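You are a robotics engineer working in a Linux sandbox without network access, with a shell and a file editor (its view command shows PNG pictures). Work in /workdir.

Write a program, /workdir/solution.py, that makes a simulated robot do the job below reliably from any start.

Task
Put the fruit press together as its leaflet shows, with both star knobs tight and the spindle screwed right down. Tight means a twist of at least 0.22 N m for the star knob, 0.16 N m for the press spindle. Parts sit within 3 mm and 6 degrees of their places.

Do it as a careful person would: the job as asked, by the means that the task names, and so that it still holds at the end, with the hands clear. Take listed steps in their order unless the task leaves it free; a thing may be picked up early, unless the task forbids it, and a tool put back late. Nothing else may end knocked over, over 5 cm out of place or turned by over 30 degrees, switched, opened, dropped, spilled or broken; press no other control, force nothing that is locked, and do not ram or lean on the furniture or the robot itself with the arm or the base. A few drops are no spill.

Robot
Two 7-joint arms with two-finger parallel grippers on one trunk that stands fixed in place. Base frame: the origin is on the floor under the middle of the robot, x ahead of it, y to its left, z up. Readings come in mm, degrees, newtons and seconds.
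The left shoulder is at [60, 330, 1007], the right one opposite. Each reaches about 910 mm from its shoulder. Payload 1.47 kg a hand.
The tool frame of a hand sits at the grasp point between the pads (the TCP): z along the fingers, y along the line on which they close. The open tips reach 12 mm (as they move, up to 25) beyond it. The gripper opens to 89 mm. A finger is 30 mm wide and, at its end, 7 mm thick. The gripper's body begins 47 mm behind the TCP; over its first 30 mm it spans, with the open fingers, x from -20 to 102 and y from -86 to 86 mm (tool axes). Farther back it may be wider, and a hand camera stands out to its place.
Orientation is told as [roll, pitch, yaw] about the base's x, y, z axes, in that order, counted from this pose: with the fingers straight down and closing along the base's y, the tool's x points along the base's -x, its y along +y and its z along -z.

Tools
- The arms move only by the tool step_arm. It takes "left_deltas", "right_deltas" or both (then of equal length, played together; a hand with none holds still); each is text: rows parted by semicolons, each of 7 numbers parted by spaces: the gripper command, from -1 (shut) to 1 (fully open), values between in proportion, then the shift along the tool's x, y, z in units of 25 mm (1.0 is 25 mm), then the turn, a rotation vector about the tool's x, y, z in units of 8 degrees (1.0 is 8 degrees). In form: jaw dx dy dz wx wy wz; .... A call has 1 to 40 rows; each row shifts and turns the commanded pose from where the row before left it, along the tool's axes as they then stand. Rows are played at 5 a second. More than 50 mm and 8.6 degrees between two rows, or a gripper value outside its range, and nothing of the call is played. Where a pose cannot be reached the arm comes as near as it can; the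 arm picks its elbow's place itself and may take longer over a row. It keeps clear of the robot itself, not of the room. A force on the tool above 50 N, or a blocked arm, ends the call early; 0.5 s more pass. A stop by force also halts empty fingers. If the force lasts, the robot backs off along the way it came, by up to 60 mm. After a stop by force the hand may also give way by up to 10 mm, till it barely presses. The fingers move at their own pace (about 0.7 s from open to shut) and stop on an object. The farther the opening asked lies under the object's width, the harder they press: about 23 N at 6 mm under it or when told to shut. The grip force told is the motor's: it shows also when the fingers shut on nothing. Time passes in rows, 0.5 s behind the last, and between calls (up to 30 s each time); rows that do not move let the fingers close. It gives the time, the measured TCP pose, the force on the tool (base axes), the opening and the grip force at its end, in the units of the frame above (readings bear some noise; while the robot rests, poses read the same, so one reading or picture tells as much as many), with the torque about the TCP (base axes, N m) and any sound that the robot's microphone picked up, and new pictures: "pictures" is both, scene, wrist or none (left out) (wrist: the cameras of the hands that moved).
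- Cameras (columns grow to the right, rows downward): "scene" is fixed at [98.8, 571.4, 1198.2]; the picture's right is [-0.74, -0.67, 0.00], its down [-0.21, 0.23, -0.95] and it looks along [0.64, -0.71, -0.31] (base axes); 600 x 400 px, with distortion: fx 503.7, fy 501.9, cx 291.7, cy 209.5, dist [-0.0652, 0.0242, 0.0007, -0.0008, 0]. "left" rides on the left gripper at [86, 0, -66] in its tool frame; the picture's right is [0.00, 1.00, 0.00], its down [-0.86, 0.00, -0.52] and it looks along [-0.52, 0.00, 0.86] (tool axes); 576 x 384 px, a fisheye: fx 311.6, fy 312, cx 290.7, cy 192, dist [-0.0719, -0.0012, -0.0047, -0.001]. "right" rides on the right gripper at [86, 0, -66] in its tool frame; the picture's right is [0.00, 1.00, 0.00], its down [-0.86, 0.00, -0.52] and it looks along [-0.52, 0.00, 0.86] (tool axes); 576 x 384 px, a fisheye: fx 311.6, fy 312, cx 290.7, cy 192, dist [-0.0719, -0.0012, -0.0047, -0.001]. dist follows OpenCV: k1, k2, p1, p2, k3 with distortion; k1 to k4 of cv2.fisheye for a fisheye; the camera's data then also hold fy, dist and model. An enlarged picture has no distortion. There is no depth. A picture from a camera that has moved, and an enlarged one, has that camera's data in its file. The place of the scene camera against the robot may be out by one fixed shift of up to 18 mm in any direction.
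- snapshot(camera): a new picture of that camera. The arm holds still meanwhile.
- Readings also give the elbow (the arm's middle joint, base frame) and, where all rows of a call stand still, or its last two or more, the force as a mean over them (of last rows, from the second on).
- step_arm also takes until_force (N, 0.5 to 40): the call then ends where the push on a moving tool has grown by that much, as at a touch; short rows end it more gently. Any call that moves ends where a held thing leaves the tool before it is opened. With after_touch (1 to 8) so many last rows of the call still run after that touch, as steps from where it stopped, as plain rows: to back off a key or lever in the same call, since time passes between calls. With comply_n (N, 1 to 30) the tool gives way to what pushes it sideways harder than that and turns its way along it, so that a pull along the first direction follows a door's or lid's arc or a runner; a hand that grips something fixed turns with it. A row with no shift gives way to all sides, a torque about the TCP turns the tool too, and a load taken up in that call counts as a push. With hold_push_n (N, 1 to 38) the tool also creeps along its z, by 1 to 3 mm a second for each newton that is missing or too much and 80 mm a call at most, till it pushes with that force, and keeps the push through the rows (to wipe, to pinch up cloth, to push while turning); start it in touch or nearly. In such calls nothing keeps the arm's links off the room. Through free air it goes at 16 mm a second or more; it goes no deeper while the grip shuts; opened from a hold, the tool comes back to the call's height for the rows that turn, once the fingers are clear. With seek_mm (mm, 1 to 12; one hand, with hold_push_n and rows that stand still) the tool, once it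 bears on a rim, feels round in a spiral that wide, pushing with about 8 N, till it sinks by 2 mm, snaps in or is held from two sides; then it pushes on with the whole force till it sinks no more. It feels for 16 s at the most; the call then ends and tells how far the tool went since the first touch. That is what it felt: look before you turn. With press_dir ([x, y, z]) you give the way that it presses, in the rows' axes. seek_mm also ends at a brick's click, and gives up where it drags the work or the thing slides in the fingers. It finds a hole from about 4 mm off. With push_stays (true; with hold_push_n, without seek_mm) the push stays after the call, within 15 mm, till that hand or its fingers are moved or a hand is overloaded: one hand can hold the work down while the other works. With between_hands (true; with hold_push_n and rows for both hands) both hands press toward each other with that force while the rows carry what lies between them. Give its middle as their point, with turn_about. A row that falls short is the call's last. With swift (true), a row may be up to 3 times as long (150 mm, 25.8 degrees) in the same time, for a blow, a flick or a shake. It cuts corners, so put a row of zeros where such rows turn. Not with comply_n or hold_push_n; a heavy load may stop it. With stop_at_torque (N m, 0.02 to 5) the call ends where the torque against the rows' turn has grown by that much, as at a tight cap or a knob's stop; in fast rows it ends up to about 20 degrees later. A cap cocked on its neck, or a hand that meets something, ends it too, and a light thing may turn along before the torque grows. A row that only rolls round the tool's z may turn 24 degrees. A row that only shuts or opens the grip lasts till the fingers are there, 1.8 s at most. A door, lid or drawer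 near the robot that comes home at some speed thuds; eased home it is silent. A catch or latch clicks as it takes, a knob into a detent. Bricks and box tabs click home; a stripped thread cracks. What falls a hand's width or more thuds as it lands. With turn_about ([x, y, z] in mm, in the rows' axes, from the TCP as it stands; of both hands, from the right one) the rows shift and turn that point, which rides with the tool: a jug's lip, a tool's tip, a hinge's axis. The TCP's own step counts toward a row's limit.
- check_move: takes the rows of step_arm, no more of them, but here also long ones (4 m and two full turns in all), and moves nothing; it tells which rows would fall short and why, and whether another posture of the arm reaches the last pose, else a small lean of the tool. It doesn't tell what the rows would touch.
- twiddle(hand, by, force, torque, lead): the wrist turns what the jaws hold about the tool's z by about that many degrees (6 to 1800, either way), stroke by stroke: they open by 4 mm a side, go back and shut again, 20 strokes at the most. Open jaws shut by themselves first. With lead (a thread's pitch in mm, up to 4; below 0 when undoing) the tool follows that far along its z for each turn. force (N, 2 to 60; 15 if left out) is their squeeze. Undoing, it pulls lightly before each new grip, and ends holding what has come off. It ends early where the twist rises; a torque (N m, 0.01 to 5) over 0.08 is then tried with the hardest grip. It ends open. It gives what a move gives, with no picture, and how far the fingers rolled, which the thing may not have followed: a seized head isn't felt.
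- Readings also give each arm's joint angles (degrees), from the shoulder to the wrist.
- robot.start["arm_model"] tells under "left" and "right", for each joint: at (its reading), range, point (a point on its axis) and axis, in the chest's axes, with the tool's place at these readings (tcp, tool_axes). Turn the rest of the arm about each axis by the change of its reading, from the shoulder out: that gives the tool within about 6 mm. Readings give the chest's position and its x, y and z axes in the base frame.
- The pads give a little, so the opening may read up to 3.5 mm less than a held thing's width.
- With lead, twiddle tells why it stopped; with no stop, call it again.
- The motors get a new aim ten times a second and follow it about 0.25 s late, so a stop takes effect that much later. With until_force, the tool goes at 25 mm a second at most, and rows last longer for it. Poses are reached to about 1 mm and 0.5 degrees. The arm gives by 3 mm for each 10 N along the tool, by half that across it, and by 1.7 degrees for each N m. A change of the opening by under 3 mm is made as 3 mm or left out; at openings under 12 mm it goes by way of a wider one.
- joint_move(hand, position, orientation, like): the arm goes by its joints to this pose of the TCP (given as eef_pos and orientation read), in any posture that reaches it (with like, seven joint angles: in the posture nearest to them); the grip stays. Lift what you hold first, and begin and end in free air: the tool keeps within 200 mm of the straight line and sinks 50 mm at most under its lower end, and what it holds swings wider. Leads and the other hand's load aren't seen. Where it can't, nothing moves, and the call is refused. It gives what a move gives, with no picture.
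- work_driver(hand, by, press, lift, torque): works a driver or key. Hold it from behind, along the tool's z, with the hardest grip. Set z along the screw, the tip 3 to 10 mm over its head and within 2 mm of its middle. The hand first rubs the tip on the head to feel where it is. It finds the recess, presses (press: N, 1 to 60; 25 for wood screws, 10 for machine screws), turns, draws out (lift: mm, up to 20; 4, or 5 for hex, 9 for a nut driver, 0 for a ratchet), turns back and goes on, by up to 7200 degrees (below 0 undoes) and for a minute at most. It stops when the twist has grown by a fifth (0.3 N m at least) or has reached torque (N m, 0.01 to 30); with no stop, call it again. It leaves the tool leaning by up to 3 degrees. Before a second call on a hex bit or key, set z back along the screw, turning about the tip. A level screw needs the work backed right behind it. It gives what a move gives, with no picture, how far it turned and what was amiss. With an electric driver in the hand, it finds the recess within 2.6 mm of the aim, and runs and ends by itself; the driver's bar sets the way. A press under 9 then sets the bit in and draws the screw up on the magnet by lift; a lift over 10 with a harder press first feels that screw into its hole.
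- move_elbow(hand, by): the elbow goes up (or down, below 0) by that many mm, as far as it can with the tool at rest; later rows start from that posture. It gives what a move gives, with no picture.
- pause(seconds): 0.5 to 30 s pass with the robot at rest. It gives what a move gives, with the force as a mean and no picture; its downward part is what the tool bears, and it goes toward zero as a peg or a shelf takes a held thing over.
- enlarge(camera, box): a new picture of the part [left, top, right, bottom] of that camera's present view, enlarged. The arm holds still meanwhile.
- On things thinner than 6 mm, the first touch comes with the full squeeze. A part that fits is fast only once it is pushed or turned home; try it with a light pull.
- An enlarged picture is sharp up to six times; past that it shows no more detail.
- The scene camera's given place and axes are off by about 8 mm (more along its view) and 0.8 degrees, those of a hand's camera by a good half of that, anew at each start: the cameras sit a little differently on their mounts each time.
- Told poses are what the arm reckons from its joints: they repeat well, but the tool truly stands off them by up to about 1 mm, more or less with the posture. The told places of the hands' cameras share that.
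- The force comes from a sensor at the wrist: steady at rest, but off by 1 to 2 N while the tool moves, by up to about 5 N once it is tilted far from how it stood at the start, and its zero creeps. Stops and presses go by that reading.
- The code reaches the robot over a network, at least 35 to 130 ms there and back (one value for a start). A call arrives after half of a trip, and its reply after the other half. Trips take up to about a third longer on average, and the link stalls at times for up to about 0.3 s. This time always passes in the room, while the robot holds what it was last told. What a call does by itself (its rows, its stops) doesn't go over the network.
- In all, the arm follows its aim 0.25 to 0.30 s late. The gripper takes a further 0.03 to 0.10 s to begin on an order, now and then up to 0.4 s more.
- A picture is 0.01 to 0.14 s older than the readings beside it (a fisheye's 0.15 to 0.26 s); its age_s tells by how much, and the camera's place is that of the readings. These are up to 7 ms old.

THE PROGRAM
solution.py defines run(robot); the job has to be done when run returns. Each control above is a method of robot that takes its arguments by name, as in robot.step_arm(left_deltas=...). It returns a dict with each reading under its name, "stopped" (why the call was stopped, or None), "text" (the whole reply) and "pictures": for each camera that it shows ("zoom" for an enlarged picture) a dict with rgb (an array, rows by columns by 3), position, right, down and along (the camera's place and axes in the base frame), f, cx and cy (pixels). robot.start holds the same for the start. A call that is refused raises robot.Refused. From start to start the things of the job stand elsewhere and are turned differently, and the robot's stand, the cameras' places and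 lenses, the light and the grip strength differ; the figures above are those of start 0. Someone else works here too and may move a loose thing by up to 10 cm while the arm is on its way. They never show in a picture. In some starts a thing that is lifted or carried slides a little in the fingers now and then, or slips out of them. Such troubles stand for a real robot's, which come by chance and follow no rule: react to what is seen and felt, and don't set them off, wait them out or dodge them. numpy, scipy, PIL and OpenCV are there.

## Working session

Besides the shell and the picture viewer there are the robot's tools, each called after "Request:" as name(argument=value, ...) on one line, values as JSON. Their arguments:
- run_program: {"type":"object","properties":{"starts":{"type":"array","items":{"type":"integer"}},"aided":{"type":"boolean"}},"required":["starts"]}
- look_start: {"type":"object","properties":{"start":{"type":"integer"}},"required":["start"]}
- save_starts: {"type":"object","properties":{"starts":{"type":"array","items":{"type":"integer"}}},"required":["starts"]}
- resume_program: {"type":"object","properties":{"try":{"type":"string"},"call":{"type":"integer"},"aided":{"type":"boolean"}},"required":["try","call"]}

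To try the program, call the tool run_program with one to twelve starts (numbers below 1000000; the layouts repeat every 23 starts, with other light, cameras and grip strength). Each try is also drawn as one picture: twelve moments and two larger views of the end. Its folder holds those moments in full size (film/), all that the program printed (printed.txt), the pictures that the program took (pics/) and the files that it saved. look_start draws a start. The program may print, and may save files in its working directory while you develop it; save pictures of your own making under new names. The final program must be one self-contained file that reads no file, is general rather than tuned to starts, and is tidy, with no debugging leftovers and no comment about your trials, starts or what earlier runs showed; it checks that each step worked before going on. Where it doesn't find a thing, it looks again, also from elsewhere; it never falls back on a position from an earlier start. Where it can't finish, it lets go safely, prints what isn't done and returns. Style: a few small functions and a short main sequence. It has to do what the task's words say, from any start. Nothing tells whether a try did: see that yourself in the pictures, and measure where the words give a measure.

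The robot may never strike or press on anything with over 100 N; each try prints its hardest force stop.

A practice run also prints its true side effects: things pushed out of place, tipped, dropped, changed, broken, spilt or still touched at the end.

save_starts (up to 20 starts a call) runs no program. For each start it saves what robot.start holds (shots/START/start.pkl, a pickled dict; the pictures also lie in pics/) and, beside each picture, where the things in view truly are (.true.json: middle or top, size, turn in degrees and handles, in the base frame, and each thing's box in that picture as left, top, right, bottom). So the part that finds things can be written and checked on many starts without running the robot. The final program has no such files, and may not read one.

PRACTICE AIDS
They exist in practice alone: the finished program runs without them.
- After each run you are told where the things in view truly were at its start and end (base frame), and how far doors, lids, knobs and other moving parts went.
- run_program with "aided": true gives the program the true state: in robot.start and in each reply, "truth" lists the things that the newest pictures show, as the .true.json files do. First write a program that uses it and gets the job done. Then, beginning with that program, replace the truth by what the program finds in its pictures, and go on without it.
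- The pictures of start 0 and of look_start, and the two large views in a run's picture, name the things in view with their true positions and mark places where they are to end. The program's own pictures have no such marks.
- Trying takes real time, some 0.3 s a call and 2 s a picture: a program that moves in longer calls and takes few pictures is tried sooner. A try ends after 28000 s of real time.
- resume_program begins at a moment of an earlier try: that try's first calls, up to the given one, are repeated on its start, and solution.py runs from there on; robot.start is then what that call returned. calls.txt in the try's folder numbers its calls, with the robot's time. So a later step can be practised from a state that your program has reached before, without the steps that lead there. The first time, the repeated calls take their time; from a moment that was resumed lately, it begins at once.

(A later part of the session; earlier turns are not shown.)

```bash
cd /workdir; cat src/4_plan.py src/5_find.py
```

```text
# ---------------------------------------------------------------- planning clear of things

HOVER = 55
# A goal is a pose on a host, reached straight down from hover above it, the last part (entry) in a fit. The thing may
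# be let go at one of the gaps above it; swing is the clockwise turn that starts its thread there.
Goal = namedtuple("Goal", "host pose hover entry gaps swing", defaults=(HOVER, 0, (0,), 0))
Stance = namedtuple("Stance", "cost pose thing gap", defaults=(0,))
Leg = namedtuple("Leg", "arm grip take put goal")
Shove = namedtuple("Shove", "arm tool stroke presses")
PADS = np.r_[np.tile((0, 0.5, 2, 3, 4), 2), np.full(6, 4), 58, 68, 60, 60, 60]


def box_gaps(boxes, points):
    """The distance from each box to the nearest of the points."""
    outside = np.maximum(np.maximum(boxes[:, :1] - points, points - boxes[:, 1:]), 0)
    return np.sqrt((outside ** 2).sum(axis=2).min(axis=1))


def lowest(poses, boxes, pads):
    """The level of the lowest of the padded boxes at each of the poses."""
    up = poses[..., 2, :3]
    return poses[..., 2, 3] + (up @ boxes.mean(axis=1).T - np.abs(up) @ (boxes[:, 1] - boxes[:, 0]).T / 2 - pads).min(axis=-1)


def way_out(tool, grip):
    """The poses by which the open hand leaves a grip."""
    back = tool @ shift(z=-grip.lead)
    return [back, raised(back, HOVER)]


def stances_at(goal, shape, thing=None):
    """The poses in which a thing may be let go at a goal."""
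    spins = [turn("z", angle) for angle in range(0, 360, 15)] if goal.host and shape in (KNOB, SPINDLE) else shape.spins
    return [Stance(gap / 4, raised(goal.pose, gap) @ spin, thing, gap) for gap in goal.gaps for spin in spins]


def cheapest_way(costs, fees):
    """The (hold, place) pairs of the takes and puts that lead most cheaply from place 0 to place 1."""
    onward = np.where(np.arange(costs.shape[1]) == 1, 0, np.inf)
    for _ in range(5):
        puts = costs + onward
        takes = costs + (fees + puts.min(axis=1))[:, None]
        onward[2:] = takes.min(axis=0)[2:]
    way, place = [], 0
    while place != 1 and np.isfinite(takes[:, place].min()):
        hold = takes[:, place].argmin()
        way += [(hold, place), (hold, puts[hold].argmin())]
        place = way[-1][1]
    return way


class Bench:
    """The two arms, and what is known of the table and the things on it."""

    def __init__(self, robot):
        self.arms = [Arm(robot, side) for side in ("right", "left")]
        self.table, self.things, self.active = 740.0, [], None
        self.first_views, self.first_parts, self.bad_spots = [], [], []

    def all(self, shape, fitted=False):
        return [thing for thing in self.things if thing.shape is shape and thing.fitted == fitted]

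    def nearest_arm(self, point):
        return min(self.arms, key=lambda arm: norm(point - arm.shoulder))

    def gap(self, pose, boxes, pads, skip, horizon=17):
        """The least distance, up to horizon, from the padded boxes at this pose to the table and the things."""
        pads, inverse = np.broadcast_to(pads, len(boxes)), inv(pose)
        least = min(horizon, lowest(pose, boxes, pads) - self.table)
        for thing in self.things:
            near = box_gaps(boxes, moved(inverse, [thing.middle])) - pads < thing.shape.radius + least
            if thing is not skip and least > 0 and near.any():
                points, reach = moved(inverse @ thing.pose, thing.shape.points), (pads[near] + least)[:, None]
                points = points[((points > (boxes[near, 0] - reach).min(axis=0))
                                 & (points < (boxes[near, 1] + reach).max(axis=0))).all(axis=1)]
                if len(points):
                    least = min(least, (box_gaps(boxes[near], points) - pads[near]).min())
        return least

    def could_rest(self, thing, play):
        """Whether a thing could lie so: within play of something that bears it, and hardly inside anything."""
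        points = thing.middle + 0.85 * (thing.points[::5] - thing.middle)
        near = [other for other in self.things if norm(other.middle - thing.middle) < other.shape.radius + thing.shape.radius]
        inside = np.any([points[:, 2] < self.table, *(other.contains(points) for other in near)], axis=0)
        return inside.mean() < play / 30 and self.gap(thing.pose, thing.shape.boxes, 0, None) < play

    def clearance(self, arm, tool, opening, skip=None):
        """How far the hand, the wrist and the forearm keep from everything."""
        wrist = arm.wrist(tool)[0]
        links = moved(inv(tool), arm.shoulder + wrist * (1 - np.array([[0], [80], [160], [240]]) / norm(wrist)))
        balls = np.vstack([(0, 0, -246), links])[:, None].repeat(2, axis=1)
        return self.gap(tool, np.vstack([hand_boxes(round(opening)), balls]), PADS, skip)

    def is_clear(self, arm, poses, opening, load, grip, slack):
        """Whether the hand and its load keep 9 mm, less the slack, from everything at all these poses."""
        return all(self.clearance(arm, pose, opening, load) > 9 - slack
                   and (not load or self.gap(pose @ inv(grip), load.shape.boxes, 0, load) > 9 - max(slack, 0))
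                   for pose in poses[::-3] + poses[-2::-3] + poses[-3::-3])

    def route(self, arm, start, end, opening, load=None, grip=None, slack=0):
        """The corners of a short clear way that rises straight from start and sinks straight to end, or None.

        A load keeps away from the table's edge and from over the basket, where it would be lost if it fell.
        """
        def column(pose):
            rise = (raised(pose, height) for height in (0, 20, 45, 70, 95, 125, 160, 200, 250))
            return [next(rise), *itertools.takewhile(lambda above: np.isfinite(arm.strain(above, slack)), rise)]

        def length(a, b):
            step, places = step_between(a, b), np.linspace(a[:2, 3], b[:2, 3], 9)
            risk = max(600 - b[0, 3], 0) + 400 * (cdist(places, baskets) < 100).sum() / 9 if load else 0
            return max(norm(step[:3]), 5 * norm(step[3:])) + (40 + 2 * risk) * (norm(step) > 1)

        baskets = np.reshape([base.middle[:2] for base in self.all(BASE)], (-1, 2))
        first, last, halfway = column(start), column(end), start @ nudge(step_between(start, end) / 2)
        vias = [shift(min(600 - pose[0, 3], -50)) @ pose for pose in (start, end)]
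        between = (vias[0][:3, 3] + vias[1][:3, 3]) / 2
        vias.append(shift(*between) @ pointing(bearing(between - arm.shoulder), 25))
        vias += [shift(x - halfway[0, 3]) @ halfway for x in (610, 660, 770) if load]
        corners = first + [raised(pose, self.table + z - pose[2, 3]) for pose in vias for z in (200, 270, 330)] + last
        left = [norm(corner[:3, 3] - end[:3, 3]) for corner in corners]
        queue, reached = [(length(start, pose) + left[i], [i]) for i, pose in enumerate(first)], set()
        while queue:
            queue.sort(reverse=True)
            total, way = queue.pop()
            if way[-1] in reached:
                continue
            a, b = corners[way[-2:][0]], corners[way[-1]]
            poses = line(a, b, 14, 6)
            if np.isfinite(arm.strain(np.array(poses), slack)).all() and self.is_clear(arm, [a] + poses, opening, load, grip, slack):
                if way[-1] >= len(corners) - len(last):
                    return [start, *(corners[i] for i in way), end]
                reached.add(way[-1])
                queue += [(total - left[way[-1]] + length(b, corners[i]) + left[i], way + [i])
                          for i in range(len(first), len(corners)) if i not in reached]
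        return None

    def lowered(self, arm, poses):
        """The way through the poses, sunk until the load is carried just clear of what stands below."""
        def is_free(pose):
            return (np.isfinite(arm.strain(pose)) and self.clearance(arm, pose, arm.width, arm.load) > 16
                    and self.gap(pose @ inv(arm.grip), arm.load.shape.boxes, 0, arm.load) > 16)

        places = np.array(poses)[:, :3, 3]
        drops = [0, *(next(drop for drop in range(0, 400, 12) if not is_free(raised(pose, -12 - drop))) for pose in poses[1:-1]), 0]
        apart = norm(places[:, None, :2] - places[:, :2], axis=2)
        levels = np.minimum((places[:, 2] - drops - 3 * np.maximum(apart - 18, 0)).max(axis=1), places[:, 2])
        way = [raised(pose, level - pose[2, 3]) for pose, level in zip(poses, levels)]
        return way[:1] + [pose for a, b, drop in zip(way, way[1:], places[1:, 2] - levels[1:])
                          if drop < 1 or norm(step_between(a, b)) > 1 for pose in line(a, b, 32, 8.5)]

    def follow_route(self, arm, end):
        """Takes the arm to the tool pose end; a load is carried low and slowly."""
        trip = arm, arm.pose, end, max(arm.width, arm.opening), arm.load, arm.grip
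        way = self.route(*trip, slack=-7) or self.route(*trip, slack=1) or self.route(*trip, slack=5)
        if not way:
            raise FellShort(f"no clear way for the {arm.side} arm")
        poses = way[:1]
        for a, b in zip(way, way[1:]):
            if norm(step_between(a, b)) > 1:
                poses += line(a, b, 22 if arm.load else 40) + [b]
        arm.travel((self.lowered(arm, poses) if arm.load else poses)[1:-1] or [end])

    def move(self, arm, end, opening=None):
        """Takes the arm and its load to the tool pose end, with the other arm out of the way."""
        if self.active not in (None, arm) or arm.is_contorted() and not arm.load:
            self.park(self.active or arm)
        self.active = arm
        arm.opening = arm.opening if opening is None else opening
        try:
            self.follow_route(arm, end)
        except FellShort:
            self.park(arm)
            self.active = arm
            self.follow_route(arm, end)

    def parking(self, arm):
        return shift(620, np.sign(arm.shoulder[1]) * 540, self.table + 340) @ pointing(0, 25)

    def park(self, arm):
        """Takes the arm aside, and its joints back into their posture."""
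        try:
            self.follow_route(arm, self.parking(arm))
        except FellShort:
            unrolled = arm.pose @ turn("z", np.clip(arm.joints[6], -125, 125) - arm.joints[6])
            arm.play(line(arm.pose, raised(unrolled, self.table + 360 - arm.pose[2, 3]), 20))
        if arm.pose[2, 3] > self.table + 280:
            arm.swing_to(self.parking(arm))
        self.active = None

    def freedom(self, spots, thing):
        """How far these spots on the table lie from all but the thing, and within the strip that the arms reach well."""
        taken = np.vstack([other.points[::5] for other in self.things if other is not thing] + self.bad_spots)
        x, y, _ = spots.T
        return np.min([KDTree(taken[:, :2]).query(spots[:, :2])[0], x - 450, 800 - x, 570 - abs(y)], axis=0)

    def stations(self, thing):
        """Goals at which a thing can be put down to be gripped anew: the freest spots of the table, or its stand."""
        shape = thing.shape
        goals = [Goal(stand, raised(stand.pose, 4), HOVER, PILOT) for stand in self.all(STAND) if shape is SPINDLE]
        for y in range(-480, 481, 120):
            spots = grid(range(540, 741, 20), range(y - 50, y + 51, 20), [self.table])
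            rooms = self.freedom(spots, thing)
            for rest in RESTS[shape]:
                if rooms.max() > norm(moved(rest, shape.points)[:, :2], axis=1).max() + 20:
                    goals += [Goal(None, shift(*spots[rooms.argmax()]) @ turn("z", angle) @ rest)
                              for angle in range(0, shape.period if is_upright(rest) else 360, 20)]
        return goals

    def efforts(self, grips, stances, goal):
        """How awkward it is for each arm and grip (rows) to hold a thing at each of a goal's stances.

        A thing is never put down with one finger under it.
        """
        poses, grips = np.array([stance.pose for stance in stances]), np.array([grip.pose for grip in grips])[:, None]
        tools = np.array([poses @ grips, shift(z=goal.hover) @ poses @ grips, poses @ turn("z", -goal.swing) @ grips])
        rolls = np.abs(tools[0, ..., 2, 1])
        costs = 4 * rolls + [stance.cost for stance in stances]
        costs[(lowest(tools[0], hand_boxes(24), 0) < self.table) | (rolls > 0.5) & (goal.pose is not None)] = np.inf
        return np.vstack([costs + arm.strain(tools).max(axis=0) for arm in self.arms])

    def room(self, arm, grip, stance, swing):
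        """How much room the hand has at a stance: open and shut, through the swing, and on its way in."""
        tools = [stance.pose @ turn("z", -angle) @ grip.pose for angle in np.arange(0, swing + 1, 20)]
        trials = [(tool, opening, stance.thing) for tool in tools for opening in (grip.opening, grip.width)]
        trials += [(raised(way_out(tools[0], grip)[0], height), grip.opening, None) for height in (0, 18, 36) if grip.lead]
        room = 15
        for trial in trials:
            room = min(room, self.clearance(arm, *trial)) if room > 1.5 else room
        return room

    def best_clear(self, arm, grip, stances, efforts, swing=0):
        """The best of the stances in which the hand has room; tight ones cost more."""
        best = Stance(np.inf, None, None)
        for i in itertools.takewhile(lambda i: efforts[i] < best.cost, np.argsort(efforts)):
            room = self.room(arm, grip, stances[i], swing)
            if room > 1.5 and efforts[i] + 4 / room < best.cost:
                best = stances[i]._replace(cost=efforts[i] + 4 / room)
        return best

    def first_leg(self, things, goals, failures):
        """The first leg of the easiest way to bring one of the things to the first goal, by the others if need be, or None.

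        Room is checked only for the ways that look best.
        """
        shape, only = things[0].shape, things[0] if len(things) == 1 else None
        places = [[Stance(norm(thing.middle - goals[0].pose[:3, 3]) / 50, thing.pose @ spin, thing) for thing in things for spin in shape.spins]]
        holds, goals = list(itertools.product(self.arms, GRIPS[shape])), [Goal(None, None), *goals]
        places += [stances_at(place, shape, only) for place in goals[1:]]
        efforts = [self.efforts(GRIPS[shape], stances, place) for stances, place in zip(places, goals)]
        costs, checked = np.column_stack([effort.min(axis=1) for effort in efforts]), {}
        costs[:, 2:] += 2.5
        costs[[grip.cost >= ROUGH for _, grip in holds], 1] = np.inf
        fees = [6 + grip.cost + (arm is not self.active)
                + sum(2 + 3 * (leg.grip is grip) for leg in failures if leg.arm is arm) for arm, grip in holds]
        while way := cheapest_way(costs, fees):
            if all(step in checked for step in way):
                leg = Leg(*holds[way[0][0]], checked[way[0]], checked[way[1]], goals[way[1][1]])
                if self.route(leg.arm, raised(leg.take.pose @ leg.grip.pose, HOVER), raised(
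                        leg.put.pose @ leg.grip.pose, leg.goal.hover), leg.grip.width, leg.take.thing, leg.grip.pose):
< truncated lines 263-280 >
...)

        movable = [other for other in self.things if other is not thing and other.shape in GRIPS and apart(other.points) < 65
                   and (not other.fitted or other.shape is thing.shape is STAVE)]
        legs = (self.first_leg([other], [goal], failures) for other in sorted(movable, key=lambda other: apart(other.points))
                for goal in sorted(self.stations(other), key=lambda goal: norm(step_between(other.pose, goal.pose) * (1, 1, 1, 9, 9, 1)))
                if apart(moved(goal.pose, other.shape.points[::9])) > 120)
        return next(filter(None, itertools.islice(legs, 200)), None)

    def shoves(self, thing):
        """Yields how far a thing can be shoved in all directions, where the fingertips touch down for it, and their stroke.

        It follows fully when they are behind it; at least by half when they press on it, as long as they stay on it.
        No stroke takes it near the table's front edge.
        """
        level = max(max(thing.points[:, 2].min(), self.table) + 3, thing.points[:, 2].max() - 20)
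        points, core = thing.points[thing.points[:, 2] > level - 3], thing.shape.boxes + [[1.5], [-1.5]]
        for way in circle(1, 0, 24):
            along, spare = (points - thing.middle) @ way, max(thing.middle[0] - 540, 0) / max(-way[0], 1e-3)
            rear = points[(along + 2 * norm(np.cross(points - thing.middle, way)[:, 2:], axis=1)).argmin()]
            top = points[(points[:, 2] - 0.4 * norm(points - rear - 6 * way, axis=1)).argmax()]
            for length in range(10, 301, 10):
                if way[0] < -0.01 and length > spare or self.gap(shift(*length * way + 2 * UP) @ thing.pose, core, 0, thing) <= 0:
                    break
                yield length * way, Shove(None, shift(*rear[:2] - 16 * way[:2], level), (length + 12) * way, False)
                if length < np.ptp(along) and (way[0] > -0.01 or 2 * length < spare):
                    yield 0.8 * length * way, Shove(None, shift(*top), 2 * length * way, True)

    def shoving(self, thing):
        """The shove that brings a thing best into the open, or None. Chance decides between those about as good."""
        def is_free(arm, tools, skip):
            return np.isfinite(arm.strain(np.array(tools))).all() and all(self.clearance(arm, tool, 0, skip) > 1.5 for tool in tools)

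        moves, shoves = zip(*self.shoves(thing), (np.zeros(3), None))
        rooms = np.minimum(self.freedom(np.vstack([thing.points[::19] + move for move in moves]), thing), 60)
        worths = rooms.reshape(len(moves), -1).mean(axis=1) - np.abs(norm(moves, axis=1) - 50) / 15 + np.random.normal(0, 1, len(moves))
        for shove in filter(None, [shoves[i] for i in np.argsort(-worths)]):
            for heading, lean, arm in itertools.product((0, -25, 25, -50, 50, -80, 80), (20, 8, 35, 50, 65), self.arms):
                spot = shove.tool[:3, 3]
                tool = grip_at(spot, bearing(spot - arm.shoulder) + heading, lean, 30 * cos(lean), 0, 0, 0).pose
                if (is_free(arm, line(raised(tool, HOVER + 15), tool, 15)[::-1], thing if shove.presses else None)
                        and is_free(arm, line(tool, shift(*shove.stroke) @ tool, 12)[::-1], thing)):
                    return shove._replace(arm=arm, tool=tool)
        return None

    def stowing(self, leg):
        """The leg that puts the load of an unfinished one down at the handiest station."""
        thing, grip = leg.take.thing, leg.grip._replace(pose=leg.arm.grip)
        puts = [(self.best_clear(leg.arm, grip, stances, self.efforts([grip], stances, goal)[self.arms.index(leg.arm)]), goal)
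                for goal in self.stations(thing) for stances in [stances_at(goal, thing.shape, thing)]]
        puts = [(put, goal) for put, goal in puts if put.pose is not None]
        if not puts:
            raise Trouble(f"no place to put the {thing.shape.name} down")
        return Leg(leg.arm, grip, leg.take, *min(puts, key=lambda pair: pair[0].cost + norm(step_between(thing.pose, pair[0].pose)[3:]) / 20))


# ---------------------------------------------------------------- finding the things

STOCK = {LEAFLET: 1, RACK: 1, HOOP: 1, PLATE: 1, BEAM: 1, SPINDLE: 1, STAND: 1, SLEEVE: 2, KNOB: 2}
SIDES = (-65, 56), (0, 6), (65, 56), (0, 42)
DEVIATIONS = sorted(itertools.product(range(0, 61, 10), range(0, 41, 10), range(-36, 37, 12), (0, -20, 20)), key=norm)


def look_from(bench, arm, tools, point, radius):
    """Yields a picture of all within radius of point, from the first of the tool poses that the arm reaches in the clear."""
    for tool in tools:
        if np.isfinite(arm.strain(tool, -12)) and bench.clearance(arm, tool, 30) > 16:
            with suppress(FellShort):
                bench.move(arm, tool, 0)
            yield arm.picture(moved(arm.pose @ CAMERA, (0, 0, 400)) if point is None else point, radius)
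            return


def look_round(bench, arm, point, radius, distance, sides):
    """Pictures of a place from as near as the arm gets to several sides, each given as a heading away from the arm's and a lean."""
    def tools(aside, lean):
        for back, farther, steeper, swing in DEVIATIONS:
            axes = pointing(bearing(outward) + aside + swing, lean - steeper)
            yield shift(*point - 3 * back * outward - moved(axes @ CAMERA, (0, 0, distance + 3 * farther))) @ axes

    outward = square_to(UP, point - arm.shoulder)
    return [view for side in sides for view in look_from(bench, arm, tools(*side), point, radius)]


def survey(bench, offset=0):
    """Looks over the whole table, and notes its colour as each camera sees it."""
    spots = [(arm, x + offset, np.sign(arm.shoulder[1]) * (y - offset))
             for arm in bench.arms for x, y in ((700, 550), (570, 400), (700, 240), (570, 90))]
    views = [view for arm, x, y in spots for view in
             look_from(bench, arm, (shift(x - back, y, 1080) @ pointing(0, 31) for back in range(0, 200, 8)), None, 1000)]
    for arm in bench.arms:
        arm.table_tones = np.median([view.table_tones(bench.table) for view in views if view.arm is arm], axis=0)
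    return views


def yaw_span(thing, degrees):
    """How far to search a thing's turn about the upright; not at all for a round one."""
    return degrees if thing.shape.period > 15 or not is_upright(thing.pose) else 0


def find(bench, views, shape):
    """The best match for a thing of this shape that stands on the table and is none of the known things, or None."""
    overview, reach = Overview(views, bench.things), 4 + shape.radius / 20
    best, least = None, 0.33
    for rest in [shift(z=4), *RESTS[SPINDLE]] if shape is SPINDLE else [UPRIGHT]:
        for likeness, placing in itertools.islice(overview.candidates(shape.marks_at(rest), TABLE, [bench.table] * 2, 0, 20), 4):
            if likeness > least:
                thing = Thing(shape, placing @ rest)
                match = fit(views, thing, (reach, reach, 0, 0, 0, yaw_span(thing, 36 if shape is KNOB else 9)), bench.things)
                quality = likeness * match.score * min(2 * match.share, 1)
                if match.score > 0.52 and quality > least:
                    best, least = Thing(shape, match.pose), quality
    return best


def find_base(bench, views):
    """The base or None, from one hand's pictures at a time, as the cameras do not agree until they are calibrated."""
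    return next(filter(None, (find(bench, [view for view in views if view.arm is arm], BASE) for arm in bench.arms)), None)


def calibrate(bench, base, views, spans):
    """Finds from the base and the fingertips how each camera sits on its hand, and where the base truly stands."""
    frame = shift(*base.middle)
    matches = [(view, match) for view in views for match in [fit([view], base, spans, bench.things)] if match.score > 0.45]
    if any(sum(view.arm is arm for view, _ in matches) < 3 for arm in bench.arms):
        raise Trouble("the base is not seen well enough")
    tips = [(view.arm, moved(inv(view.camera) @ match.pose, TIPS.middle)) for view in views for match in
            [fit([view], Thing(TIPS, view.hand.pose), (0, 9, 9, 0, 0, 0), frame=view.hand.pose)] if match.score > 0.55]
    play = np.diag(np.repeat([0.6, 0.06], 3) ** 2)
    scales = [np.linalg.cholesky(inv(inv(match.weight) + play)).T for _, match in matches]

    def unpack(values):
        mounts = dict(zip(bench.arms, map(nudge, values[:12].reshape(2, 6))))
        return mounts, frame @ shift(*values[12:15]) @ turn("z", values[15]) @ inv(frame) @ base.pose

    def misses(values):
        mounts, pose = unpack(values)
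        seen = (view.camera @ inv(view.hand.pose @ CAMERA @ mounts[view.arm]) @ pose @ inv(match.pose) for view, match in matches)
        steps = [scale @ step_between(frame, move @ frame) for scale, move in zip(scales, seen)]
        asides = [np.cross(moved(inv(CAMERA @ mounts[arm]), TIPS.middle), tip / norm(tip)) / 0.4 for arm, tip in tips]
        return np.r_[np.ravel(steps), np.ravel(asides), values[:12] / np.tile(np.repeat([5, 0.5], 3), 2)]

    mounts, base.pose = unpack(least_squares(misses, np.zeros(16), loss="soft_l1", f_scale=2).x)
    for arm in bench.arms:
        arm.mount = mounts[arm]
    bench.table = base.pose[2, 3]


def take_stock(bench, views):
    """Adds those things to the bench that are still unknown and show in the views; true if none is missing then."""
    for shape, count in STOCK.items():
        for _ in range(count - len(bench.all(shape))):
            thing = find(bench, views, FULL_RACK if shape is RACK else shape)
            if not thing:
                break
            bench.things.append(Thing(shape, thing.pose))
            if shape is RACK:
                bench.things += [Thing(STAVE, thing.pose @ slot) for slot in SLOTS]
            if shape is SPINDLE and is_upright(thing.pose) and not bench.all(STAND):
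                under = fit(views, Thing(STAND, raised(thing.pose, -4)), (1, 1, 0, 0, 0, 90), bench.things)
                bench.things.append(Thing(STAND, under.pose))
    return all(len(bench.all(shape)) == count for shape, count in STOCK.items())


def get_bearings(bench):
    """Finds the base, calibrates the cameras on it, and finds everything else."""
    for arm in bench.arms:
        arm.swing_to(bench.parking(arm))
    views = survey(bench)
    base = find_base(bench, views) or find_base(bench, survey(bench, 50))
    if not base:
        raise Trouble("the base is not found")
    base.pose = base.pose @ turn("z", 180 * (base.pose[0, 0] < 0))
    bench.things.append(base)
    close_views = [view for arm in bench.arms[::-1] for view in
                   look_round(bench, arm, base.pose[:3, 3] + 50 * UP, 200, 330, ((-50, 38), (0, 10), (50, 38), (0, 45)))]
    calibrate(bench, base, close_views, (18, 18, 16, 1.2, 1.2, 2))
    if not take_stock(bench, views):
        take_stock(bench, survey(bench, 50))
    calibrate(bench, base, close_views, (3, 3, 3, 0.6, 0.6, 0.6))
    bench.first_views = views
    bench.first_parts = [Thing(thing.shape, thing.pose) for thing in bench.things if thing.shape in GRIPS]


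def guesses(bench, views, shape, area, apart):
    """How a fallen thing may lie in the area, on the table or on other things: (likeness, placing, rest), the best first."""
    found = []
    for covering, height in ((bench.things, 25), ([thing for thing in bench.things if thing.shape in (shape, LEAFLET)], 190)):
        overview = Overview(views, covering)
        for rest in RESTS[shape]:
            candidates = overview.candidates(shape.marks_at(rest), area, (bench.table, bench.table + height), 45, apart)
            found += itertools.islice(((likeness, placing, rest) for likeness, placing in candidates
                                       if bench.could_rest(Thing(shape, placing @ rest), 14)), 4)
    return sorted(found, key=lambda guess: -guess[0])


def readings(bench, views, shape, point):
    """Yields the ways in which a thing near the point fits the views, each with its score. Level and upright are the likeliest."""
    reach, along = max(45, 0.7 * shape.radius), max(6.5, shape.radius / 7)
    ideas = guesses(bench, views, shape, (point[:2] - reach, point[:2] + reach), 7)
    ideas = [idea for rest in RESTS[shape] for idea in [idea for idea in ideas if idea[2] is rest][:4]]
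    ideas += [(likeness, placing @ turn("z", 180), rest) for likeness, placing, rest in ideas if shape is BEAM and not is_upright(rest)]
    for likeness, placing, rest in ideas:
        frame, swing = shift(*moved(placing @ rest, shape.middle)) @ turn("z", bearing(placing[:, 0])), 500 / shape.radius
        level = Thing(shape, frame @ shift(*-moved(rest, shape.middle)) @ rest)
        for thing, spans, bonus in ((level, (7, along, 9, 0, 0, yaw_span(level, 1.5 * swing)), 0.04),
                                    (Thing(shape, placing @ rest), (4, along, 6, swing, 1.5 * swing, swing), 0)):
            thing.pose = fit(views, thing, spans, bench.things, frame).pose
            match = fit(views, thing, np.divide(spans, 3), bench.things, frame)
            thing.pose = match.pose
            sunk = max(bench.table - thing.points[:, 2].min(), 0)
            if likeness > 0.45 and match.share > 0.4 and bench.could_rest(thing, 6):
                yield match.score + bonus + 0.02 * rest[2, 2] - 0.025 * max(sunk - 1, 0), Thing(shape, raised(thing.pose, sunk))


def examine(bench, shape, point):
    """How well a thing of this shape shows near the point from all sides, and that thing."""
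    views = look_round(bench, bench.nearest_arm(point), point, shape.radius + 90, 220 + shape.radius, SIDES)
    return max(readings(bench, views, shape, point), key=lambda reading: reading[0], default=(0, None))


def search(bench, shape, near):
    """Looks for a thing that has gone astray, first near a point and where the table has changed; true if it is found."""
    gone = [part for part in bench.first_parts if all(norm(part.middle - thing.middle) > 6 for thing in bench.things)]
    for offset in (0, 50):
        views, tried, best = survey(bench, offset), [], (0.64, None)
        for view, earlier in zip(views, [] if offset else bench.first_views):
            view.compare(earlier, gone, bench.table)
        for area in np.clip([near[:2] - 190, near[:2] + 190], *TABLE), TABLE:
            limit = len(tried) + 3
            for likeness, placing, rest in guesses(bench, views, shape, area, 20) if not best[1] else []:
                point = moved(placing @ rest, shape.middle)
                if likeness > 0.5 and best[0] < 0.7 and len(tried) < limit and all(norm(point[:2] - other[:2]) > 35 for other in tried):
                    tried.append(point)
                    best = max(best, examine(bench, shape, point), key=lambda finding: finding[0])
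        if thing := best[1]:
            thing.astray = True
            bench.things.append(thing)
            return True
    return False
```

```bash
cd /workdir; cat src/6_handle.py src/7_main.py
```

```text
# ---------------------------------------------------------------- taking and fitting a part

def let_go(arm, grip):
    """Opens the fingers and takes the hand clear."""
    arm.load = None
    arm.set_opening(grip.opening)
    back, above = way_out(arm.pose, grip)
    arm.travel(line(arm.pose, back, 10) + [back] * (grip.lead // 20) + line(back, above, 14))


def seen_at(bench, arm, thing, spans):
    """The thing's pose as a close picture shows it within the spans."""
    match = fit([arm.picture(thing.middle, thing.shape.radius + 12)], thing, spans, bench.things)
    if match.score < 0.4:
        thing.in_doubt = True
        raise Trouble(f"the {thing.shape.name} is not where it was")
    return match.pose


def take(bench, leg):
    """Takes hold of the leg's thing, where a last picture shows it, and lifts it."""
    arm, grip, thing = leg.arm, leg.grip, leg.take.thing
    thing.pose = leg.take.pose
    bench.move(arm, way_out(thing.pose @ grip.pose, grip)[-1], grip.opening)
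    with suppress(*[Trouble] * thing.astray):
        thing.pose = seen_at(bench, arm, thing, (4, 4, 0, 0, 0, yaw_span(thing, 5)))
    tool = thing.pose @ grip.pose
    if bench.clearance(arm, tool, grip.opening, thing) < 0.3:
        raise Trouble(f"no room for the fingers at the {thing.shape.name}")
    back, above = way_out(tool, grip)
    thing.in_doubt = True
    arm.travel(line(arm.pose, above) + line(above, raised(back, 40), 10))
    if arm.feel([back, tool], 6):
        arm.travel([raised(arm.pose, 1.5)])
    offset = step_between(tool, arm.pose) * (1, 0, 1, 0, 1, 0)
    if norm(offset[:3]) < 5:
        arm.set_opening(0)
    if abs(arm.width + 1 - grip.width) > 4 or norm(offset[:3]) >= 5:
        let_go(arm, grip)
        raise Trouble(f"the {thing.shape.name} was missed")
    arm.load, arm.grip, thing.in_doubt, thing.fitted = thing, grip.pose @ nudge(offset), False, False
    arm.travel(line(arm.pose, raised(arm.pose, 25), 8))


def gauge_load(bench, arm, spans):
    """Measures how the load sits in the fingers."""
    view = arm.picture(arm.load.middle, arm.load.shape.radius + 15)
    match = fit([view], arm.load, spans, bench.things, arm.pose @ shift(z=18))
    if match.score > 0.45:
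        arm.load.pose, arm.grip = match.pose, inv(match.pose) @ arm.pose


def sighted(bench, arm, goal):
    """The correction that a picture from here makes to the goal's place."""
    if not goal.host:
        return np.eye(4)
    match = fit([arm.picture(goal.pose[:3, 3], 150)], goal.host, (2.5, 2.5, 0, 0, 0, 0.6), bench.things)
    return match.pose @ inv(goal.host.pose) if match.score > 0.6 else np.eye(4)


def lower_in(arm, goal, seat, gap, seek):
    """Lowers the load to gap above the pose seat, feeling for the opening if it lands beside it; true if it went in."""
    def height():
        return arm.load.pose[2, 3] - seat[2, 3]

    tool = seat @ arm.grip
    arm.travel(line(arm.pose, raised(tool, height())))
    touched = (arm.feel([raised(tool, goal.entry + 7)], 6)
               or arm.feel([raised(tool, goal.entry + 4), raised(tool, gap or -3)], 5, stride=3))
    landed = arm.pose
    if touched and goal.entry and height() > gap + 3:
        arm.play([landed], hold_push_n=6, seek_mm=seek, press_dir=(-landed[2, :3]).tolist())
    upper_end = (arm.load.points - moved(seat, arm.load.shape.points))[:, 2].max()
    if touched and upper_end > max(gap + 3, 10, goal.entry - 11):
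        arm.play(line(arm.pose, raised(landed, 2), 8))
        return False
    return True


def thread_takes(arm, goal, hanging):
    """Turns the load clockwise; true if a light pull then shows that its thread holds."""
    axis = arm.load.pose[:3, 3]
    arm.play(arc(raised(arm.pose, -0.5), axis, 0, -goal.swing, 6), stop_at_torque=0.25)
    for _ in range(4):
        arm.play([raised(arm.pose, 2)])
        if hanging - arm.force[2] > 3:
            return True
    return False


def set_down(bench, leg):
    """Carries the load to the leg's goal, lets go of it there and looks that it stays."""
    arm, thing, goal = leg.arm, leg.arm.load, leg.goal
    seat = raised(leg.put.pose, -leg.put.gap)
    first = (4, 0.8, 4, 3, 6, 2) if thing.astray else (1.5, 0.8, 1, 1, 1.5, 1)
    for spans, seek in ((first, 4), ((8, 0.8, 16, 1, 16, 1), 6), ((3, 0.8, 3, 1, 3, 1), 9)):
        bench.move(arm, raised(leg.put.pose, goal.hover) @ arm.grip)
        gauge_load(bench, arm, spans)
        hanging = arm.force[2]
        if (lower_in(arm, goal, sighted(bench, arm, goal) @ seat, leg.put.gap, seek)
                and (not goal.swing or thread_takes(arm, goal, hanging))):
            break
        arm.travel(line(arm.pose, raised(arm.pose, leg.put.pose[2, 3] + goal.hover - thing.pose[2, 3]), 10))
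    else:
        bench.bad_spots += [] if goal.host else [seat[:3, 3]]
        raise Trouble(f"the {thing.shape.name} does not go in")
    thing.pose = seat @ turn("z", bearing((inv(seat) @ thing.pose)[:, 0]) if goal.swing else 0)
    thing.astray = True
    let_go(arm, leg.grip)
    seen_at(bench, arm, thing, (3, 3, 6, 1.5, 1.5, yaw_span(thing, 4)))


def is_at(thing, goal):
    """Whether a thing sits at the goal, however it is turned about its own axis."""
    return (norm(thing.middle - moved(goal.pose, thing.shape.middle)) < 4
            and abs(thing.pose[:3, 2] @ goal.pose[:3, 2]) > cos(5))


def recover(bench, leg):
    """Puts down what is left in the hand after a mishap, and looks for all things whose place is in doubt."""
    if leg and leg.arm.load:
        set_down(bench, bench.stowing(leg))
    for thing in [thing for thing in bench.things if thing.in_doubt]:
        bench.things.remove(thing)
        if arm := bench.active:
            way = line(arm.pose, raised(arm.pose, np.clip(bench.table + 270 - arm.pose[2, 3], 0, 140)), 20)
            arm.play([pose for pose in way if np.isfinite(arm.strain(pose))])
        search(bench, thing.shape, thing.middle)


def shove_free(bench, thing, shove):
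    """Shoves a thing that cannot be gripped where it lies."""
    arm = shove.arm
    bench.move(arm, raised(shove.tool, HOVER), 0)
    thing.in_doubt = True
    touched = arm.feel([raised(shove.tool, 8), raised(shove.tool, -5 * shove.presses)], 3)
    if shove.presses and touched:
        arm.play(line(arm.pose, shift(*shove.stroke) @ arm.pose, 6), hold_push_n=4, press_dir=(-arm.pose[2, :3]).tolist())
    else:
        arm.feel([shift(*shove.stroke + UP) @ arm.pose], 10)
    arm.travel(line(arm.pose, raised(arm.pose, HOVER), 14))
    raise Trouble(f"the {thing.shape.name} had to be shoved into the open")


def next_leg(bench, shape, goal, failures):
    """The next leg for a part of this shape, or for what hems it in, or None.

    Strays come first; one that cannot be gripped waits for the others, unless it lies on the base.
    """
    def first(legs):
        return next(filter(None, legs), None)

    def freeing(thing):
        return bench.clearing(thing, failures) or (shove := bench.shoving(thing)) and shove_free(bench, thing, shove)

    strays, others = ([thing for thing in bench.all(shape) if thing.astray == astray] for astray in (True, False))
    urgent = [thing for thing in strays if norm((thing.middle - bench.all(BASE)[0].middle)[:2]) < 100]
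    return (first(bench.plan([thing], goal, failures) or freeing(thing) for thing in urgent)
            or first(bench.plan(things, goal, failures) for things in [[thing] for thing in strays] + [others] if things)
            or first(map(freeing, strays + others)))


def put_in(bench, shape, goal):
    """Gets a part of this shape into the goal, whatever befalls it on the way, and returns it."""
    leg, failures = None, []
    for _ in range(24):
        try:
            recover(bench, leg)
            if not bench.all(shape) and not search(bench, shape, goal.pose[:3, 3]):
                break
            for thing in bench.all(shape):
                if is_at(thing, goal):
                    thing.fitted = True
                    return thing
            leg = next_leg(bench, shape, goal, failures)
            if not leg:
                break
            take(bench, leg)
            set_down(bench, leg)
        except Trouble as trouble:
            print("Trying again, as", trouble)
            failures += [leg] if leg else []
    raise Trouble(f"a {shape.name} could not be {'brought to its place' if bench.all(shape) else 'found'}")


# ---------------------------------------------------------------- tightening

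KNOB_PITCH, KNOB_TWIST, SLOW_SWEEP = 1.5, 0.26, 36
SPINDLE_PITCH, SPINDLE_TWIST, CRANK_RADIUS = 4, 0.24, 39
# The shut fingers beside the spindle's hub, with their tips below its bar.
CRANKS = [grip_at((0, 0, BAR_HEIGHT), 0, lean, 15 * cos(lean) + 13.5 * np.tan(np.radians(lean)), 17, 0, 0)
          for lean in (15, 20, 25, 30, 35)]


def widest_stroke(bench, knob):
    """The arm, grip and tool pose for the widest stroke that can be made on a knob, and that stroke."""
    stances, grips = [Stance(0, knob.pose @ spin, knob) for spin in KNOB.spins], GRIPS[KNOB][:20:2]
    for sweep in (144, 108, 72, 36):
        efforts = bench.efforts(grips, stances, Goal(None, knob.pose, swing=sweep))
        choices = [(stance.cost + grip.cost, arm, grip, stance.pose @ grip.pose)
                   for (arm, grip), effort in zip(itertools.product(bench.arms, grips), efforts)
                   for stance in [bench.best_clear(arm, grip, stances, effort, sweep)] if stance.cost < 8]
        if choices:
            return (*min(choices, key=lambda choice: choice[0])[1:], sweep)
    raise Trouble("a star knob is out of reach")


def slow_stroke(arm, start, axis):
    """Turns a knob slowly by one step of its lobes, with the fingers slipping if it is tight; gives the mean twist.

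    Single readings scatter, and the sensor's zero shifts as the hand turns; open fingers at both ends tell that zero.
    """
    opening, zero, twists = arm.opening, arm.twist(axis), []
    arm.set_opening(0)
    for angle in range(0, SLOW_SWEEP, 9):
        arm.play(arc(start, axis, -angle, -angle - 9, 2.5), strained=True)
        twists.append(arm.twist(axis))
    arm.set_opening(opening)
    return np.mean(twists) - (zero + arm.twist(axis)) / 2


def tighten_knob(bench, knob):
    """Screws a knob down stroke by stroke; after a stiff one, a slow one tells whether it takes the twist."""
    arm, grip, tool, sweep = widest_stroke(bench, knob)
    axis, seat = knob.pose[:3, 3], bench.table + BEAM_TOP
    full, stiff = 360 * (axis[2] - seat) / KNOB_PITCH, False
    bench.move(arm, raised(tool, HOVER), grip.opening)
    arm.feel([tool], 6)
    for turned in range(0, int(full) + 1800, sweep):
        start = raised(tool, -KNOB_PITCH * min(turned + sweep / 2, full) / 360)
        back = wrapped(heading_of(start) - heading_of(arm.aim) - sweep / 2) + sweep / 2
        arm.travel(arc(start, axis, -back, 0, 22), strained=True, swift=True)
        if stiff and slow_stroke(arm, start, axis) > KNOB_TWIST:
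            knob.pose = raised(knob.pose, seat - axis[2])
            let_go(arm, grip)
            if turned < full - 600:
                raise Trouble("a star knob jams above the crossbeam")
            return
        arm.set_opening(0)
        stiff = bool(arm.play(arc(start, axis, -SLOW_SWEEP * stiff, -sweep, 8), strained=True, stop_at_torque=0.2))
        arm.set_opening(grip.opening)
    let_go(arm, grip)
    raise Trouble("a star knob does not come tight")


def crank_stance(bench, spindle):
    """The arm, and its tool pose on the spindle's axis, that best go round the spindle."""
    drop, choices = bench.table + NUT_TOP - HUB_FOOT - spindle.pose[2, 3], []
    for arm, grip, heading in itertools.product(bench.arms, CRANKS, range(-90, 91, 15)):
        tool = shift(*spindle.pose[:3, 3]) @ turn("z", heading) @ grip.pose
        tools = np.array([shift(x, y, z) @ tool for x, y, _ in circle(CRANK_RADIUS, 0, 8) for z in (drop, HOVER)])
        choices.append((arm.strain(tools).max() + grip.cost, arm, tool, tools[::2]))
    for cost, arm, tool, tools in sorted(choices, key=lambda choice: choice[0]):
        if np.isfinite(cost) and all(bench.clearance(arm, pose, 0, spindle) > 3 for pose in tools):
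            return arm, tool
    raise Trouble("the spindle is out of reach")


def tighten_spindle(bench, spindle):
    """Cranks the spindle down by its bar, slowly toward the end, until it takes the twist."""
    arm, tool = crank_stance(bench, spindle)
    axis, start = spindle.pose[:3, 3], bearing(spindle.pose[:, 0]) + 90
    travel = axis[2] - (bench.table + NUT_TOP - HUB_FOOT)

    def crank(angle):
        drop = min(travel, SPINDLE_PITCH * angle / 360)
        return shift(CRANK_RADIUS * cos(start - angle), CRANK_RADIUS * cos(start - angle - 90), -drop) @ tool

    def takes_twist(angle):
        arm.travel([crank(angle - 10)] * 3)
        twists = [arm.twist(axis)]
        for step in np.arange(0, 36, 1.5):
            arm.play([crank(angle + step)] * 4, strained=True)
            twists.append(arm.twist(axis))
            if np.mean(twists[-2:]) - twists[0] > SPINDLE_TWIST:
                arm.travel([crank(angle + step - 10), crank(angle + step - 20)], strained=True)
                return True
        return False

    bench.move(arm, raised(crank(0), HOVER), 0)
    arm.feel([crank(0)], 6)
    turned, full, tight = 0, 360 * travel / SPINDLE_PITCH, False
    while turned < full + 900 and not tight:
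        stride = 6 if turned < full - 300 else 1.8
        stopped = arm.play([crank(turned + stride * i) for i in range(1, 37)], until_force=4)
        turned += wrapped(start - bearing(arm.aim[:3, 3] - tool[:3, 3]) - turned - 120) + 120
        tight = stopped and takes_twist(turned)
    arm.travel(line(arm.pose, raised(arm.pose, HOVER), 14))
    if not tight or turned < full - 270:
        raise Trouble("the spindle does not come right down and tight")
    spindle.pose = raised(spindle.pose, -travel)


# ---------------------------------------------------------------- the job

def fit_staves(bench, base):
    """The far sockets come first and apart, as they may be reached only with the fingers on a stave's edges."""
    goals = [Goal(base, base.pose @ turn("z", angle) @ shift(SOCKET_RADIUS, 0, SOCKET_FLOOR) @ turn("z", 90),
                  112, SOCKET_TOP - SOCKET_FLOOR, (0, 5, 9, 14))
             for angle in (0, -60, 60, -30, -90, -120, 30, -150, 90, 120, 150, 180)]
    for _ in range(40):
        empty = [goal for goal in goals if not any(is_at(stave, goal) for stave in bench.all(STAVE, fitted=True))]
        if not empty:
            return
        put_in(bench, STAVE, empty[0])
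    raise Trouble("the staves do not stay in their sockets")


def fit_hoop(bench, base):
    put_in(bench, HOOP, Goal(base, base.pose @ shift(z=HOOP_FOOT), 40, 14, (0, 5, 9)))


def fit_plate(bench, base):
    put_in(bench, PLATE, Goal(base, base.pose @ shift(z=SOCKET_TOP), 105, 85))


def fit_sleeves(bench, base):
    for y in (-ROD_Y, ROD_Y):
        put_in(bench, SLEEVE, Goal(base, base.pose @ shift(0, y, POST_TOP), 106, ROD_TOP - POST_TOP))


def fit_beam(bench, base):
    put_in(bench, BEAM, Goal(base, base.pose @ shift(z=BEAM_FOOT) @ turn("z", 90), 46, ROD_TOP - BEAM_FOOT))


def fit_knobs(bench, base):
    for y in (ROD_Y, -ROD_Y):
        tighten_knob(bench, put_in(bench, KNOB, Goal(base, base.pose @ shift(0, y, ROD_TOP - 1), 18, swing=60)))


def fit_spindle(bench, base):
    beam = bench.all(BEAM, fitted=True)[0]
    nut = base.pose @ shift(z=NUT_TOP - PILOT)
    tighten_spindle(bench, put_in(bench, SPINDLE, Goal(beam, nut, PILOT + 16, PILOT)))


STEPS = [("staves", fit_staves), ("hoop", fit_hoop), ("pressing plate", fit_plate), ("sleeves", fit_sleeves),
         ("crossbeam", fit_beam), ("star knobs", fit_knobs), ("spindle", fit_spindle)]


def withdraw(bench):
    """Takes the working hand clear, after lowering whatever it still holds until it rests."""
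    arm = bench.active
    if arm and arm.load:
        arm.feel([raised(arm.pose, bench.table - arm.pose[2, 3])], 4)
        arm.load = None
        arm.set_opening(arm.width + 10)
    if arm:
        bench.park(arm)


def run(robot):
    bench, undone = Bench(robot), list(STEPS)
    try:
        get_bearings(bench)
        while undone:
            undone[0][1](bench, bench.all(BASE)[0])
            undone.pop(0)
    except (Trouble, robot.Refused) as trouble:
        print(f"Not done: {', '.join(name for name, _ in undone)}; {trouble}.")
    try:
        withdraw(bench)
    except (Trouble, robot.Refused) as trouble:
        print(f"The hand is not clear: {trouble}.")
```

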